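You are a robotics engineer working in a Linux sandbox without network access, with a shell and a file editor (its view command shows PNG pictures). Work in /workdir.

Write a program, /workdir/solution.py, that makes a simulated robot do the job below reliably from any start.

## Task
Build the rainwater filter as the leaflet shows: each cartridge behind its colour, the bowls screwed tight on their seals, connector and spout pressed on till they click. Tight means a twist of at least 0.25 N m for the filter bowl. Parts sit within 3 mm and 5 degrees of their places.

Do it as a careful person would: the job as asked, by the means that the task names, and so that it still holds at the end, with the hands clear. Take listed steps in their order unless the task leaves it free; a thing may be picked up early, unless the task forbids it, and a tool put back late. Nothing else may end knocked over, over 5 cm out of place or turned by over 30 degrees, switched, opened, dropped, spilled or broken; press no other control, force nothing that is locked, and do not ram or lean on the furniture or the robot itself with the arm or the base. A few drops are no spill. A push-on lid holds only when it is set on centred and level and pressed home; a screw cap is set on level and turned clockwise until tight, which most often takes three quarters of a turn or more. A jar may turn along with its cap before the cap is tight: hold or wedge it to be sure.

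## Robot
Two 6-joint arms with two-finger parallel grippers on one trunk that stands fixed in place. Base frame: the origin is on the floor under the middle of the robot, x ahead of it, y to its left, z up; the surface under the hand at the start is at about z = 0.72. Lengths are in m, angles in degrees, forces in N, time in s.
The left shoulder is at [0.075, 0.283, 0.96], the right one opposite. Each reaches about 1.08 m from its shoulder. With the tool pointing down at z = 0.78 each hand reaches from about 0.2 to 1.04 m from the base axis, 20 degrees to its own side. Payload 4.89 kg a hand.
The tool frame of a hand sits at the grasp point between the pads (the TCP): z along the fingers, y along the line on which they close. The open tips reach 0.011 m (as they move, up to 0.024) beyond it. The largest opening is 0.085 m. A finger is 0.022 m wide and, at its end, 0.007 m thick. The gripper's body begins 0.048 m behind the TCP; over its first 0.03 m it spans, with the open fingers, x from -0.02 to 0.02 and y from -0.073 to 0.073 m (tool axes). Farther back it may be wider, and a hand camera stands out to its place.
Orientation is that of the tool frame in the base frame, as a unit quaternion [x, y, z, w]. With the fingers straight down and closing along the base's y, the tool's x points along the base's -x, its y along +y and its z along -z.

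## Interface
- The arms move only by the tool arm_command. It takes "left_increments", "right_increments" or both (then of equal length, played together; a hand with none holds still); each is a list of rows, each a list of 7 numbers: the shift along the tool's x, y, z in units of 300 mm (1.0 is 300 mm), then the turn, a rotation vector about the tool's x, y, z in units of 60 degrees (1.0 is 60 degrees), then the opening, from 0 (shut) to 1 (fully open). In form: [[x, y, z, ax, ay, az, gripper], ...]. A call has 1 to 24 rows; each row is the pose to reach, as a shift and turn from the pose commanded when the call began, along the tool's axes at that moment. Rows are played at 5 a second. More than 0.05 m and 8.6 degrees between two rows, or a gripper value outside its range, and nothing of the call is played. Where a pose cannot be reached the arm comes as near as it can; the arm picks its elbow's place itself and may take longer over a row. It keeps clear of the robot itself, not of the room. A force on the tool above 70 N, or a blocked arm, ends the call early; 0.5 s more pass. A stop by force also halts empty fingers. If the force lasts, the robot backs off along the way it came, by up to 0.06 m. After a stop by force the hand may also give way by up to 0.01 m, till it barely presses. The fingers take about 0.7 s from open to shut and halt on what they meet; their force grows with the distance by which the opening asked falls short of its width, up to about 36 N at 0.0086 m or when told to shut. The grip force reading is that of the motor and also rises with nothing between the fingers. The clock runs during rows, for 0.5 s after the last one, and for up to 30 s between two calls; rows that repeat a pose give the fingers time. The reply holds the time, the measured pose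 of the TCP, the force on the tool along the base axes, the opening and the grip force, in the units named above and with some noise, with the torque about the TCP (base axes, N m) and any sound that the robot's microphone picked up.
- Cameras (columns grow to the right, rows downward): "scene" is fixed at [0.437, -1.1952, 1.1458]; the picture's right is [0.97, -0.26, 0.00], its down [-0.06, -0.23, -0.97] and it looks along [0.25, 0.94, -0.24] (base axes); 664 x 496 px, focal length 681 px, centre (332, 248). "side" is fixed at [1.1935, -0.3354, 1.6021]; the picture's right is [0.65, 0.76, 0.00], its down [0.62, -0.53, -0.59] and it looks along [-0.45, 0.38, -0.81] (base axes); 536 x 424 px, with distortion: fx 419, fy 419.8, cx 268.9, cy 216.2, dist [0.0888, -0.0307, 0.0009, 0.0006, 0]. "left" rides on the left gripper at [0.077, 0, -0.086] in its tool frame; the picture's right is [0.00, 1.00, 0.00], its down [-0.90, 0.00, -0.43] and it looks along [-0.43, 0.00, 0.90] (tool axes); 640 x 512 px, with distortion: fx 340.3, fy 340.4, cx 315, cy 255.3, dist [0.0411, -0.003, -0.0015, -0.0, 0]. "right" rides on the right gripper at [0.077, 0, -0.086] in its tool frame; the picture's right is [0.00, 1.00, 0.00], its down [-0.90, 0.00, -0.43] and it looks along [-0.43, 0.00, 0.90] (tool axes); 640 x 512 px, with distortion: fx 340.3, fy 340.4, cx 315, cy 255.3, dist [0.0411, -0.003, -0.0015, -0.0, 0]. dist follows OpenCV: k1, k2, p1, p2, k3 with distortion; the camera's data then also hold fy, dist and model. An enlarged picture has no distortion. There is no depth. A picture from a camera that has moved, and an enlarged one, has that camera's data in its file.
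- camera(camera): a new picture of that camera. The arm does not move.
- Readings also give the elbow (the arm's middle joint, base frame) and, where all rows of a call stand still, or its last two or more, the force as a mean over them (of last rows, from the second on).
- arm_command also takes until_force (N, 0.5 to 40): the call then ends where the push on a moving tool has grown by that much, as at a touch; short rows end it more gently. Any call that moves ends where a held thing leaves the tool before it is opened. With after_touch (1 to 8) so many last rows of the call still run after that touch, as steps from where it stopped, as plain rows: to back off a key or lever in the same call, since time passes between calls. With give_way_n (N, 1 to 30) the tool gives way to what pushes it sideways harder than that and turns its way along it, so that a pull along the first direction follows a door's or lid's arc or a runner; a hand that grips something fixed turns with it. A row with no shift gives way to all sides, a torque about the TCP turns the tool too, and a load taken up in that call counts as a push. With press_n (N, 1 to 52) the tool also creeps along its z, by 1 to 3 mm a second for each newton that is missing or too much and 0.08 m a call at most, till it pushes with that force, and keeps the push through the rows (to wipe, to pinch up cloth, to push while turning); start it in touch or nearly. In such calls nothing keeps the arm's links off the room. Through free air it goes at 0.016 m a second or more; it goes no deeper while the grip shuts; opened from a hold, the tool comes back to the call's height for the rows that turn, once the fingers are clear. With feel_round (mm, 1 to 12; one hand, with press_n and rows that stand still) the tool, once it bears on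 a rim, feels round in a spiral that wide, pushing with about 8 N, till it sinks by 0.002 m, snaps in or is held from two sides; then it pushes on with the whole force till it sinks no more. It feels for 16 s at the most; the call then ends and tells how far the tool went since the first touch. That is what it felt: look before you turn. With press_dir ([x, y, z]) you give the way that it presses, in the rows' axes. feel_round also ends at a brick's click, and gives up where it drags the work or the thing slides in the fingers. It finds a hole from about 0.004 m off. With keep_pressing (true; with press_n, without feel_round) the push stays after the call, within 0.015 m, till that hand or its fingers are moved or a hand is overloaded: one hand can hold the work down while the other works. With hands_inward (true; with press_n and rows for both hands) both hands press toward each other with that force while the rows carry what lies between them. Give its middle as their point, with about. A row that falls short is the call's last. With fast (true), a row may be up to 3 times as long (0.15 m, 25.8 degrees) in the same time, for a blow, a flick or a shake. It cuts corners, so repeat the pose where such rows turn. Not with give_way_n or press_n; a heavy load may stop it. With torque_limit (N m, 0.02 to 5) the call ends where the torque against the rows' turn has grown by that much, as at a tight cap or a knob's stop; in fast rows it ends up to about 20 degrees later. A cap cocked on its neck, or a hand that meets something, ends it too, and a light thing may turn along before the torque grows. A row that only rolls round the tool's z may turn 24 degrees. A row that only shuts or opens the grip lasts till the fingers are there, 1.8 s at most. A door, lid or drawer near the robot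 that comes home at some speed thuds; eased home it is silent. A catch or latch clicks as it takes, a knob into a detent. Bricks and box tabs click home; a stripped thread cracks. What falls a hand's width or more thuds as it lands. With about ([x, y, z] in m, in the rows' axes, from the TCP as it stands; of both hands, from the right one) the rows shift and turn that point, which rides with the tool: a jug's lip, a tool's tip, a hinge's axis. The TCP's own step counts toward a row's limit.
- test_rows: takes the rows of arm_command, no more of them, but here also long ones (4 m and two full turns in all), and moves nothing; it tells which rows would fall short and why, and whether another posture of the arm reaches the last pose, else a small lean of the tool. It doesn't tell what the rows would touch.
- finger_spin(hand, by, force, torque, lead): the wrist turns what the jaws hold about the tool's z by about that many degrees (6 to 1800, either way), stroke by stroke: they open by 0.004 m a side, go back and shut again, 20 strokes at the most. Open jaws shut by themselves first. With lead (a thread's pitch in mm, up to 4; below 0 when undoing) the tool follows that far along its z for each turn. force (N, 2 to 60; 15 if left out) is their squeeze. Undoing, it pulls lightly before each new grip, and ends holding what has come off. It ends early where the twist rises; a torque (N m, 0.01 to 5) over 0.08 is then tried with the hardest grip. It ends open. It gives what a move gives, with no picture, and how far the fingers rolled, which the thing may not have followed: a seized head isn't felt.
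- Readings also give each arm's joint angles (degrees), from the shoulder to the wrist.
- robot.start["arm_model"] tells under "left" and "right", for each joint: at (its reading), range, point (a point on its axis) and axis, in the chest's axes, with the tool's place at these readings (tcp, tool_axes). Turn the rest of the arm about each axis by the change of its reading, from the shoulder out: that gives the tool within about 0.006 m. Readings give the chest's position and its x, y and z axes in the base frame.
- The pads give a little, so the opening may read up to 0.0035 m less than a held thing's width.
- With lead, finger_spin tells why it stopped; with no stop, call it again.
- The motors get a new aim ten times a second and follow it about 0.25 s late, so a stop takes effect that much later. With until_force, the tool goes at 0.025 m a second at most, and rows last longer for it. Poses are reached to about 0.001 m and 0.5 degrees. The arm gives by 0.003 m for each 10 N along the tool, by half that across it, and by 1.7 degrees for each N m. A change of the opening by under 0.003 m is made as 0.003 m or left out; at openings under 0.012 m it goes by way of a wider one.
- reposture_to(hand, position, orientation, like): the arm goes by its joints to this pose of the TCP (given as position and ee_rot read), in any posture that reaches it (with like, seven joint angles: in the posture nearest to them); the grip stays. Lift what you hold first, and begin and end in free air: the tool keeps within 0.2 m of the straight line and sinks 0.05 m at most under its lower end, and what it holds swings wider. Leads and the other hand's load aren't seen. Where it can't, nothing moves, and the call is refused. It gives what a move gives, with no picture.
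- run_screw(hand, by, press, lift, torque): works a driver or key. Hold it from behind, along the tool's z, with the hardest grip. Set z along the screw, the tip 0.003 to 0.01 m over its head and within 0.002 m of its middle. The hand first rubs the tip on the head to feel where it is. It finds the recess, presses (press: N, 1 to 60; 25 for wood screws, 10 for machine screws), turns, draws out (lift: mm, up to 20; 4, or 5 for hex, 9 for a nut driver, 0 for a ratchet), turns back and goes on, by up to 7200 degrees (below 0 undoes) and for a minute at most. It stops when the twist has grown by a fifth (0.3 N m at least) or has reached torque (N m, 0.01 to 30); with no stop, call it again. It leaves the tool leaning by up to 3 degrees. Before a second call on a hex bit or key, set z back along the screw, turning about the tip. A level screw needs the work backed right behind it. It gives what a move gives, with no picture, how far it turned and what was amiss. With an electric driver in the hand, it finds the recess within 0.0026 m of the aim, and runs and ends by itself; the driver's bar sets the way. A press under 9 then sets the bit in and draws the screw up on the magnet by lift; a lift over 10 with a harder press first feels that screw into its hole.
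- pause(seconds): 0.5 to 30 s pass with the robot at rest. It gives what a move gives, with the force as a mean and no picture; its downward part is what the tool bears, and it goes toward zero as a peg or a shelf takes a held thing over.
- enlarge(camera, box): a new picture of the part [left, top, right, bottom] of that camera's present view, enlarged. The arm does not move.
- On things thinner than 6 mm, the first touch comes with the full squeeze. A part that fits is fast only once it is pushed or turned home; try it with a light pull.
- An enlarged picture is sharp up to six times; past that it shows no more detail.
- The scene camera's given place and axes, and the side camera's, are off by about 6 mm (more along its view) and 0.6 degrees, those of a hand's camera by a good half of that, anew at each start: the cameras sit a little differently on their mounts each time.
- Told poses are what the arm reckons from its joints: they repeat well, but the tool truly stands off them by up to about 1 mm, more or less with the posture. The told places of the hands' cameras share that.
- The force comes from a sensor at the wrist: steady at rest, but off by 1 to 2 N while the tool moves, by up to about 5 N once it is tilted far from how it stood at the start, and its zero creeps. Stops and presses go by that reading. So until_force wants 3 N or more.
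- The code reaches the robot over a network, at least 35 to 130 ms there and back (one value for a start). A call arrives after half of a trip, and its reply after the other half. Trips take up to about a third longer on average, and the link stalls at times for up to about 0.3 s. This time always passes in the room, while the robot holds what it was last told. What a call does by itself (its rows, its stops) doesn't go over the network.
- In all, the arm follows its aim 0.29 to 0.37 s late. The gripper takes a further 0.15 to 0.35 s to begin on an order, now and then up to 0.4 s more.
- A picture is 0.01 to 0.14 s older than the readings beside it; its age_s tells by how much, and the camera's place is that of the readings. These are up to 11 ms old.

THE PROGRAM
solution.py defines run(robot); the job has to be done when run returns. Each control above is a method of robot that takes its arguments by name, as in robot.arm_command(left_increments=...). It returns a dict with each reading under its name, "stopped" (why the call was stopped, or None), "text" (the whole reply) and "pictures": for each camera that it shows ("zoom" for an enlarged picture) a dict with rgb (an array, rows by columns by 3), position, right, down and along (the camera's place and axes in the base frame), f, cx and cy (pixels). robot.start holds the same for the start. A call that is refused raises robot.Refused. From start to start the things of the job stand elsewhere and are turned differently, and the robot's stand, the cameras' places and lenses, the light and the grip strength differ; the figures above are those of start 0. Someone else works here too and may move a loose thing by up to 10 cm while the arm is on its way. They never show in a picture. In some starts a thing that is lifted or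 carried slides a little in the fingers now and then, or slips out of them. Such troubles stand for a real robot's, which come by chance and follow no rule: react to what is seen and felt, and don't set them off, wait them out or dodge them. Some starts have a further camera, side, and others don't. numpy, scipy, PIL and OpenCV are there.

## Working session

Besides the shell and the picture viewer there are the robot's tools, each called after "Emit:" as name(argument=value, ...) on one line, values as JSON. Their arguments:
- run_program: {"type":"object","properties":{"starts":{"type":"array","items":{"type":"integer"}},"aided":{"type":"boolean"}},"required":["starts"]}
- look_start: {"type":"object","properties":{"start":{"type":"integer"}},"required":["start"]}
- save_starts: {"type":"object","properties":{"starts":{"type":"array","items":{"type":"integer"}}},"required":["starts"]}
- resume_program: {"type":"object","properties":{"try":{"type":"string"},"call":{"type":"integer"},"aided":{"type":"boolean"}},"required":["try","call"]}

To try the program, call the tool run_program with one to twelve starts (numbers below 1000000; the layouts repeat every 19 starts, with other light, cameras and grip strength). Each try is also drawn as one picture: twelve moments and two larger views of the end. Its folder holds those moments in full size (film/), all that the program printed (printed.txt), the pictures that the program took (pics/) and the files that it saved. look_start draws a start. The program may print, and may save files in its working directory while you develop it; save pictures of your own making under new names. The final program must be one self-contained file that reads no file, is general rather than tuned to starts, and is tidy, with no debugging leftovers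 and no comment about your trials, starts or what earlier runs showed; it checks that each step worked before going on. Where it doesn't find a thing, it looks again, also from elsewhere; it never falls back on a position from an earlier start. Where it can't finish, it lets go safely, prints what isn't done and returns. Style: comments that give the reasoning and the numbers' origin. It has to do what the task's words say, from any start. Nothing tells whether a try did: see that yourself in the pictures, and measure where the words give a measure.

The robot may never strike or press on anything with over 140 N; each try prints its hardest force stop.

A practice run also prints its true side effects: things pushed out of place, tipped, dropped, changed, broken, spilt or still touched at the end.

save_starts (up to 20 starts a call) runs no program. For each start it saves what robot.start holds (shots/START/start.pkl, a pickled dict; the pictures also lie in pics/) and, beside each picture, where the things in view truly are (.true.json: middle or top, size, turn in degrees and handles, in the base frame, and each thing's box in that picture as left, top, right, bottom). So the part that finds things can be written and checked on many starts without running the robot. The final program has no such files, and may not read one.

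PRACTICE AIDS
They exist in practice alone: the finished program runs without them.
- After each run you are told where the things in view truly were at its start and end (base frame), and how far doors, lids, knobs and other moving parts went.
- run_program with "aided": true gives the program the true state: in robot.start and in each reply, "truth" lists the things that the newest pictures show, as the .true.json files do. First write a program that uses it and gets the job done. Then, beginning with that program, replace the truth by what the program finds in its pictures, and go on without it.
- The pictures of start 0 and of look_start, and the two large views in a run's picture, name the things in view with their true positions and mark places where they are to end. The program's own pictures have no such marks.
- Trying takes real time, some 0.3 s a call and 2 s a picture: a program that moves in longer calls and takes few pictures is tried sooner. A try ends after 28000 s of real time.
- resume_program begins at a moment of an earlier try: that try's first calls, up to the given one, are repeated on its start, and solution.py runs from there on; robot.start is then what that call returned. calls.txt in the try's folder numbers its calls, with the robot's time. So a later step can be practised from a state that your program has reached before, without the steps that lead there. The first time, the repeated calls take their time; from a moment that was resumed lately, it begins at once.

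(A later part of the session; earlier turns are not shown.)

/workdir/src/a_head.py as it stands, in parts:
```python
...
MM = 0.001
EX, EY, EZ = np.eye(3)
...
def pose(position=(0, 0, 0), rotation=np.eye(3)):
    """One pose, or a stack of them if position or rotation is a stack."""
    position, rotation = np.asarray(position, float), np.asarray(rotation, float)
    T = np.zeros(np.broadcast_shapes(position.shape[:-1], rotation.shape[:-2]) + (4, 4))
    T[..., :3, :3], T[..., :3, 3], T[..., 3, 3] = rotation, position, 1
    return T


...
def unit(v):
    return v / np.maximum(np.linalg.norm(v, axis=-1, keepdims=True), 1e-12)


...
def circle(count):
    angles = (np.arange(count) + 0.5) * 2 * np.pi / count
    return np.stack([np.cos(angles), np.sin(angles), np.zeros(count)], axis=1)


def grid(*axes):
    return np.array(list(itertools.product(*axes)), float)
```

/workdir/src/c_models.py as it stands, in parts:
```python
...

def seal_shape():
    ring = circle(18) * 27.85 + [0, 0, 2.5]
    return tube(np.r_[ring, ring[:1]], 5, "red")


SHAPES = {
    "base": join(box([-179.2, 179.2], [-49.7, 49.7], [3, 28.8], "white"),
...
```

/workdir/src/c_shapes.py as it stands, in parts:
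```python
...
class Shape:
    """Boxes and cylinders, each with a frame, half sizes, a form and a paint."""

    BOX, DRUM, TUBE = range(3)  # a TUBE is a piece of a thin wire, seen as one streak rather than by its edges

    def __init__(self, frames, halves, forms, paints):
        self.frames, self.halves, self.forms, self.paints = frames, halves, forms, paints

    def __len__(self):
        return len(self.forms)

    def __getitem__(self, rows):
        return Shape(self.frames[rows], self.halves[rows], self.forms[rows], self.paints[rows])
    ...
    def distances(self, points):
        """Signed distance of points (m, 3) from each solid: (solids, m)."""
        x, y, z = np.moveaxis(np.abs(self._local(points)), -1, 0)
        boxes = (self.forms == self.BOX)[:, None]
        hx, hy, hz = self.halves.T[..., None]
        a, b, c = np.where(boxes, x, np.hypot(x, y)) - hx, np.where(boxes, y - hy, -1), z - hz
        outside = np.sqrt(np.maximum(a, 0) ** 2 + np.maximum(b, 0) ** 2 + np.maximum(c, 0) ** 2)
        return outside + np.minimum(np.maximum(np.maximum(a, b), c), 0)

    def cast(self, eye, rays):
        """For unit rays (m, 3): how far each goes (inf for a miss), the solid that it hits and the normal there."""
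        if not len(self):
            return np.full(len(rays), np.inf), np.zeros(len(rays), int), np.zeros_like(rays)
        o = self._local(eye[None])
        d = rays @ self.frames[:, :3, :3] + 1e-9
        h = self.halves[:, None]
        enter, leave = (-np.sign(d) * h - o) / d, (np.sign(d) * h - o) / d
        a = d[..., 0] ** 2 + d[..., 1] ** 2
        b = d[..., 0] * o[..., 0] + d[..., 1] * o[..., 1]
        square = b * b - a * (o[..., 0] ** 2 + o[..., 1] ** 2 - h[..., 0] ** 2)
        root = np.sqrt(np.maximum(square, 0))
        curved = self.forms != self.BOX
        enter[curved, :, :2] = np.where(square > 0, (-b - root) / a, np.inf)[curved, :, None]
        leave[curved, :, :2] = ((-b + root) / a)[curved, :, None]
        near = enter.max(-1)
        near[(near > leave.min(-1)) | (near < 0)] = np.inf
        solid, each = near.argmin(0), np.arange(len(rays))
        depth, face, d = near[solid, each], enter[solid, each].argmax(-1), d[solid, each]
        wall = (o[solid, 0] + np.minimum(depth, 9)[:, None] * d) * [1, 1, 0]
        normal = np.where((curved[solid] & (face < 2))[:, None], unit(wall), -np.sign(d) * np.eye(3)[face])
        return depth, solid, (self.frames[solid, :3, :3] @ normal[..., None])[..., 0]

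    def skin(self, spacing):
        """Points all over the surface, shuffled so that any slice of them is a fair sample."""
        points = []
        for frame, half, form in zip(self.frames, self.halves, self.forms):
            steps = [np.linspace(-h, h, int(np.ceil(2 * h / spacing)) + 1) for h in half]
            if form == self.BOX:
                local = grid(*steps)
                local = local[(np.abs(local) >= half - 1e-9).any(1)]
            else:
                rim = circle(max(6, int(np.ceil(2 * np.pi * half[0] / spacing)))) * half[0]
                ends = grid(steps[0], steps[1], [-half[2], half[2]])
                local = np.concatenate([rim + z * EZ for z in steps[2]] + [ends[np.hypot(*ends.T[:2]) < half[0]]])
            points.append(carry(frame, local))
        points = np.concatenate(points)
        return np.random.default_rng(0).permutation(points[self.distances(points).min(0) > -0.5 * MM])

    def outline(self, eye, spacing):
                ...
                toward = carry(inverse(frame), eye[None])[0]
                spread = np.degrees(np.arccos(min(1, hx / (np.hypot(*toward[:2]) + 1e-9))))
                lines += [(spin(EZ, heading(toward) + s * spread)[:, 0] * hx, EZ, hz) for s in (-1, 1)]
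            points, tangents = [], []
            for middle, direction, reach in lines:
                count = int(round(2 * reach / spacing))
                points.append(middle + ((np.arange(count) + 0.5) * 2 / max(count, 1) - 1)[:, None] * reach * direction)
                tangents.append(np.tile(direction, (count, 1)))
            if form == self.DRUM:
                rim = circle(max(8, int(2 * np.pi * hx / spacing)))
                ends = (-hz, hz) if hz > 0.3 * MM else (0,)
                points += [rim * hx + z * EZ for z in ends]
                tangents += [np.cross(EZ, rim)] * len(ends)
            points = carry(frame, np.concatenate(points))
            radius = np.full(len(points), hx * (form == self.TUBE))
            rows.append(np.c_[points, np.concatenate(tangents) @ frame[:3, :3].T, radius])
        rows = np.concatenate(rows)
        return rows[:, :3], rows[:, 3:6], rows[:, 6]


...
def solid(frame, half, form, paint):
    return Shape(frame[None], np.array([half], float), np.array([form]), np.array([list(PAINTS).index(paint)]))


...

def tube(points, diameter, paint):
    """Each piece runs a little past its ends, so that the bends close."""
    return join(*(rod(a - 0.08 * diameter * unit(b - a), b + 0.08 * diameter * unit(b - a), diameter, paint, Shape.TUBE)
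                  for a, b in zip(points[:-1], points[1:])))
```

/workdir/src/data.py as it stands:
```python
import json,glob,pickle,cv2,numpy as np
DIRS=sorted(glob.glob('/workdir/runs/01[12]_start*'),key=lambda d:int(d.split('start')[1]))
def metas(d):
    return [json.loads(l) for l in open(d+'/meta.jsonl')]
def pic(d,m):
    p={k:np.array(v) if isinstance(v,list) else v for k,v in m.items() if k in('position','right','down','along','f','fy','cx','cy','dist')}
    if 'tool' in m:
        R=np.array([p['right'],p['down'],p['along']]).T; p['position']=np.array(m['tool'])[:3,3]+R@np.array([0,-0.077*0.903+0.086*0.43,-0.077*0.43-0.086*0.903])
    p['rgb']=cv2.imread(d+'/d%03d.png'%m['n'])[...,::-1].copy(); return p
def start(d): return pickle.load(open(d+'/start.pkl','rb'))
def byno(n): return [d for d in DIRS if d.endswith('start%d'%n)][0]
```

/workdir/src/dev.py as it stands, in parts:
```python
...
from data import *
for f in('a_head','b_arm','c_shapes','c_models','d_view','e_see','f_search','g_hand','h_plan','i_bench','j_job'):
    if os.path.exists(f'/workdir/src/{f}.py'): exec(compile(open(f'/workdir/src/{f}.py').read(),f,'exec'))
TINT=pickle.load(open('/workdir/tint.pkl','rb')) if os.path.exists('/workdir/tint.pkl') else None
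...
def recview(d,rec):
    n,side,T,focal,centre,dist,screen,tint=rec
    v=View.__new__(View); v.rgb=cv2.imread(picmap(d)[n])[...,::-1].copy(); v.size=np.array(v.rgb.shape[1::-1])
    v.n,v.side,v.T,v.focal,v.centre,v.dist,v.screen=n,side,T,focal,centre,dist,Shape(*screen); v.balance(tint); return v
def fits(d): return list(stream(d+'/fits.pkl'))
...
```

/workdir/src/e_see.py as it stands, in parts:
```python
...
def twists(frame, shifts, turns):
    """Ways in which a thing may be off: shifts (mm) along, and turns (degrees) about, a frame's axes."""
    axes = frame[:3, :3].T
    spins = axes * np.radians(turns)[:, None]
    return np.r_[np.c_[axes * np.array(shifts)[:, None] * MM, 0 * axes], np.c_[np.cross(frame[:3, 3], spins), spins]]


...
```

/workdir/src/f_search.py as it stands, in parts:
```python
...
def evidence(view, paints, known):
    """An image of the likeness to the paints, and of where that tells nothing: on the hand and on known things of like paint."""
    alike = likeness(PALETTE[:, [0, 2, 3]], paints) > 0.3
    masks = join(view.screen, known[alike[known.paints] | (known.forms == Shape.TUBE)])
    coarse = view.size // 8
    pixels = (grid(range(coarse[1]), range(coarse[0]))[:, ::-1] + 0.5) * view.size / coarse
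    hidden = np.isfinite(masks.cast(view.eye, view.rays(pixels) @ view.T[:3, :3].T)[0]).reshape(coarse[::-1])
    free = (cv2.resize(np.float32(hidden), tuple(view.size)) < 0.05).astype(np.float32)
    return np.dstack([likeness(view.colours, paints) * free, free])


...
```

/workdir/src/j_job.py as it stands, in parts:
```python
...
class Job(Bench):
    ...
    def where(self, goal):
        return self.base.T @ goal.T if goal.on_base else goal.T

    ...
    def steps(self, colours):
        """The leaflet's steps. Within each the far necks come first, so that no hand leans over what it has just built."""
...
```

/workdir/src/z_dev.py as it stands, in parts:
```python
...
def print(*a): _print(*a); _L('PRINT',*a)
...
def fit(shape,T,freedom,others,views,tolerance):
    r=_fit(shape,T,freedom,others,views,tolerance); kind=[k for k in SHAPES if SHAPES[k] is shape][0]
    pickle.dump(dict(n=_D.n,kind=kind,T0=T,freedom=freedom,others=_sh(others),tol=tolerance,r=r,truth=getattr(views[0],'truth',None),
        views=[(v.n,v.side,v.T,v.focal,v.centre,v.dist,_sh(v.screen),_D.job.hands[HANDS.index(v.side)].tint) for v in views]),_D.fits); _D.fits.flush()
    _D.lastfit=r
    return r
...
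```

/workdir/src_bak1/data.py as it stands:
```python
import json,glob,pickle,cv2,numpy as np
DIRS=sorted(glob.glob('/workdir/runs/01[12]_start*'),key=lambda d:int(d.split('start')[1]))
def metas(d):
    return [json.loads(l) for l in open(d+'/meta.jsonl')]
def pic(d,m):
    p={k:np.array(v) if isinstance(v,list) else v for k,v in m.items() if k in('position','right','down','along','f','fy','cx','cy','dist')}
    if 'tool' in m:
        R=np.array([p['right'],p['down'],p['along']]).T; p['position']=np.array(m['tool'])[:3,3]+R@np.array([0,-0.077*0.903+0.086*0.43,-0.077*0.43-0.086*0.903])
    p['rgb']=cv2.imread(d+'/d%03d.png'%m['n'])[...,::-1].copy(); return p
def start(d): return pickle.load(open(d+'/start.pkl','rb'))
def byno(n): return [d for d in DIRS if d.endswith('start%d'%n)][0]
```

```bash
cd /workdir; cat > ed.py <<'E'
def sub(f,a,b):
    f='/workdir/src/'+f+'.py'; s=open(f).read(); assert s.count(a)==1,(f,s.count(a),a); open(f,'w').write(s.replace(a,b))
def cut(f,a,b,new):
    """replace from the start of a up to (not including) b"""
    f='/workdir/src/'+f+'.py'; s=open(f).read(); assert s.count(a)==1,(f,s.count(a),a); i=s.index(a); j=s.index(b,i+1) if b else len(s); open(f,'w').write(s[:i]+new+s[j:])
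E
python3 - <<'E'
from ed import *
sub('c_shapes','''    BOX, DRUM, TUBE = range(3)  # a TUBE is a piece of a thin wire, seen as one streak rather than by its edges
''','''    # A TUBE is a piece of a thin pipe, seen as one streak rather than by its edges.
    # A RING is a drum with a bore; its second half size is that of its wall.
    BOX, DRUM, TUBE, RING = range(4)
''')
sub('c_shapes','''        boxes = (self.forms == self.BOX)[:, None]
        hx, hy, hz = self.halves.T[..., None]
        a, b, c = np.where(boxes, x, np.hypot(x, y)) - hx, np.where(boxes, y - hy, -1), z - hz
''','''        hx, hy, hz = self.halves.T[..., None]
        a, b, c = np.where((self.forms == self.BOX)[:, None], x, np.hypot(x, y)) - hx, y - hy, z - hz
        b[self.forms != self.BOX] = -1
        rings = self.forms == self.RING
        b[rings] = -a[rings] - 2 * hy[rings]
''')
sub('c_shapes','''        near = enter.max(-1)
''','''        for i in np.flatnonzero(self.forms == self.RING):  # a ray that comes in through the bore meets its far wall
            bore = h[i, 0, 0] - 2 * h[i, 0, 1]
            half_chord = np.sqrt(np.maximum(square[i] - a[i] * (h[i, 0, 0] ** 2 - bore ** 2), 0))
            inside = abs(enter[i].max(-1) * a[i] + b[i]) < half_chord
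            enter[i, inside, 0] = ((half_chord - b[i]) / a[i])[inside]
        near = enter.max(-1)
''')
sub('c_shapes','''            else:
                rim = circle(max(6, int(np.ceil(2 * np.pi * half[0] / spacing)))) * half[0]
                ends = grid(steps[0], steps[1], [-half[2], half[2]])
                local = np.concatenate([rim + z * EZ for z in steps[2]] + [ends[np.hypot(*ends.T[:2]) < half[0]]])
''','''            elif form == self.RING:
                rim = circle(int(np.ceil(4 * np.pi * half[0] / spacing)))
                local = np.concatenate([rim * (half[0] - half[1] + x) + z * EZ for x, z in grid(steps[1], steps[2])])
            else:
                rim = circle(max(6, int(np.ceil(2 * np.pi * half[0] / spacing)))) * half[0]
                ends = grid(steps[0], steps[1], [-half[2], half[2]])
                local = np.concatenate([rim + z * EZ for z in steps[2]] + [ends[np.hypot(*ends.T[:2]) < half[0]]])
''')
sub('c_shapes','''            if form == self.DRUM:
                rim = circle(max(8, int(2 * np.pi * hx / spacing)))
                ends = (-hz, hz) if hz > 0.3 * MM else (0,)
                points += [rim * hx + z * EZ for z in ends]
                tangents += [np.cross(EZ, rim)] * len(ends)
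''','''            if form in (self.DRUM, self.RING):
                rim = circle(max(8, int(2 * np.pi * hx / spacing)))
                rims = grid((hx, hx - 2 * hy) if form == self.RING else (hx,), (-hz, hz) if hz > 0.3 * MM else (0,))
                points += [rim * radius + z * EZ for radius, z in rims]
                tangents += [np.cross(EZ, rim)] * len(rims)
''')
sub('c_shapes','''def tube(points''','''def ring(diameter, wall, height, paint):
    return solid(pose([0, 0, height * MM / 2]), np.array([diameter, wall, height]) * MM / 2, Shape.RING, paint)


def tube(points''')
cut('c_models','def seal_shape','SHAPES = {','')
sub('c_models','seal_shape()','ring(60, 4.5, 5, "red")')
sub('f_search','(known.forms == Shape.TUBE)','(known.forms >= Shape.TUBE)')
E
cat > t27.py <<'E'
exec(open('/workdir/src/dev.py').read())
# seal model calibration: views on the rest (level, z=733) and in the hand
C=[]
for a in ('015_start190','015_start192','015_start195','015_start199'):
    d='/workdir/runs/'+a; seen=set()
    for f in fits(d):
        if f['kind']!='seal' or len(f['views'])!=1 or f['n'] in seen or f['n']<33: continue
        T=f['r'][0]; held=T[2,3]>0.79; rest=abs(T[2,3]-0.733)<1e-4
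        if not(held or rest) or f['r'][1]<0.6: continue
        v=recview(d,f['views'][0])
        if rest and np.linalg.norm(v.eye-T[:3,3])>0.2: continue
        seen.add(f['n']); t=min((t for t in f['truth'] if 'bowl seal' in t['name']),key=lambda t:np.linalg.norm(t['centre']-T[:3,3]))
        o=Shape(*f['others']); o=o[o.forms!=Shape.TUBE]
        C.append((held,T,o,v,f['freedom'],np.array(t['centre']),f['T0']))
print(len(C),sum(c[0] for c in C))
def score(D,W,H,show=False):
    S=ring(D,W,H,'red'); Q=[];Z=[]
    for held,T,o,v,F,c,T0 in C:
        if not held: F=twists(T,(10,10,6),(0,0,0))
        T1,q,w=fit(S,T,F,o,[v],0.002); Q.append(q); e=(T1[:3,3]+[0,0,H/2*MM]-c)*1e3
        a=unit(v.T[:3,2]*[1,1,0]); Z.append([e@a,e@np.cross(EZ,a),e[2],(T1[2,3]-(T0[2,3] if held else 0.733))*1e3])
    h=np.array([c[0] for c in C]); Q=np.array(Q); Z=np.array(Z)
    print(D,W,H,'q rest %.3f held %.3f'%(Q[~h].mean(),Q[h].mean()),'rest',Z[~h].mean(0),Z[~h].std(0)[3:],'held',Z[h].mean(0),Z[h].std(0)[3:])
for p in eval(sys.argv[1]): score(*p)
E
python3 t27.py "[(60,4,5),(60,4.5,5),(60,5,5),(60.5,4.5,5),(60.5,5,5),(59.5,4.5,5),(60,4.5,4),(60,4.5,6)]"
```

```text
24 10
60 4 5 q rest 0.822 held 0.821 rest [ 1.63  0.18 -2.46 -2.96] [0.64] held [ 0.93 -0.06 -1.19 -0.89] [0.58]
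60 4.5 5 q rest 0.830 held 0.811 rest [ 1.13  0.23 -1.53 -2.03] [0.68] held [ 0.66 -0.07 -0.79 -0.48] [0.58]
60 5 5 q rest 0.799 held 0.775 rest [ 0.72  0.27 -0.66 -1.16] [0.78] held [ 0.47 -0.1  -0.37 -0.06] [0.58]
60.5 4.5 5 q rest 0.826 held 0.809 rest [ 1.84  0.17 -2.81 -3.31] [0.65] held [ 1.09 -0.08 -1.26 -0.95] [0.59]
60.5 5 5 q rest 0.802 held 0.775 rest [ 1.41  0.22 -1.98 -2.48] [0.72] held [ 0.88 -0.1  -0.78 -0.47] [0.59]
59.5 4.5 5 q rest 0.831 held 0.815 rest [ 0.4   0.29 -0.18 -0.68] [0.71] held [ 0.24 -0.06 -0.33 -0.02] [0.57]
60 4.5 4 q rest 0.844 held 0.841 rest [ 1.04  0.23 -1.16 -1.16] [0.66] held [ 0.55 -0.04 -0.63  0.17] [0.59]
60 4.5 6 q rest 0.805 held 0.767 rest [ 1.24  0.22 -2.08 -3.08] [0.72] held [ 0.76 -0.08 -0.94 -1.14] [0.54]
```

```bash
cd /workdir; python3 t27.py "[(59.3,4.2,4.5),(59.4,4.4,4),(59.4,4.3,3.5),(59.2,4.2,4),(59.4,4.2,3)]"
```

```text
24 10
59.3 4.2 4.5 q rest 0.842 held 0.836 rest [ 0.38  0.28 -0.1  -0.35] [0.67] held [ 0.14 -0.01 -0.22  0.34] [0.59]
59.4 4.4 4 q rest 0.846 held 0.845 rest [0.28 0.29 0.21 0.21] [0.66] held [ 0.07 -0.01 -0.1   0.71] [0.59]
59.4 4.3 3.5 q rest 0.843 held 0.850 rest [0.35 0.28 0.09 0.34] [0.64] held [ 0.08  0.01 -0.14  0.92] [0.6]
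59.2 4.2 4 q rest 0.843 held 0.844 rest [0.21 0.29 0.29 0.29] [0.65] held [-0.    0.01 -0.03  0.77] [0.6]
59.4 4.2 3 q rest 0.834 held 0.834 rest [ 0.44  0.27 -0.1   0.4 ] [0.62] held [ 0.13  0.02 -0.33  0.98] [0.61]
```

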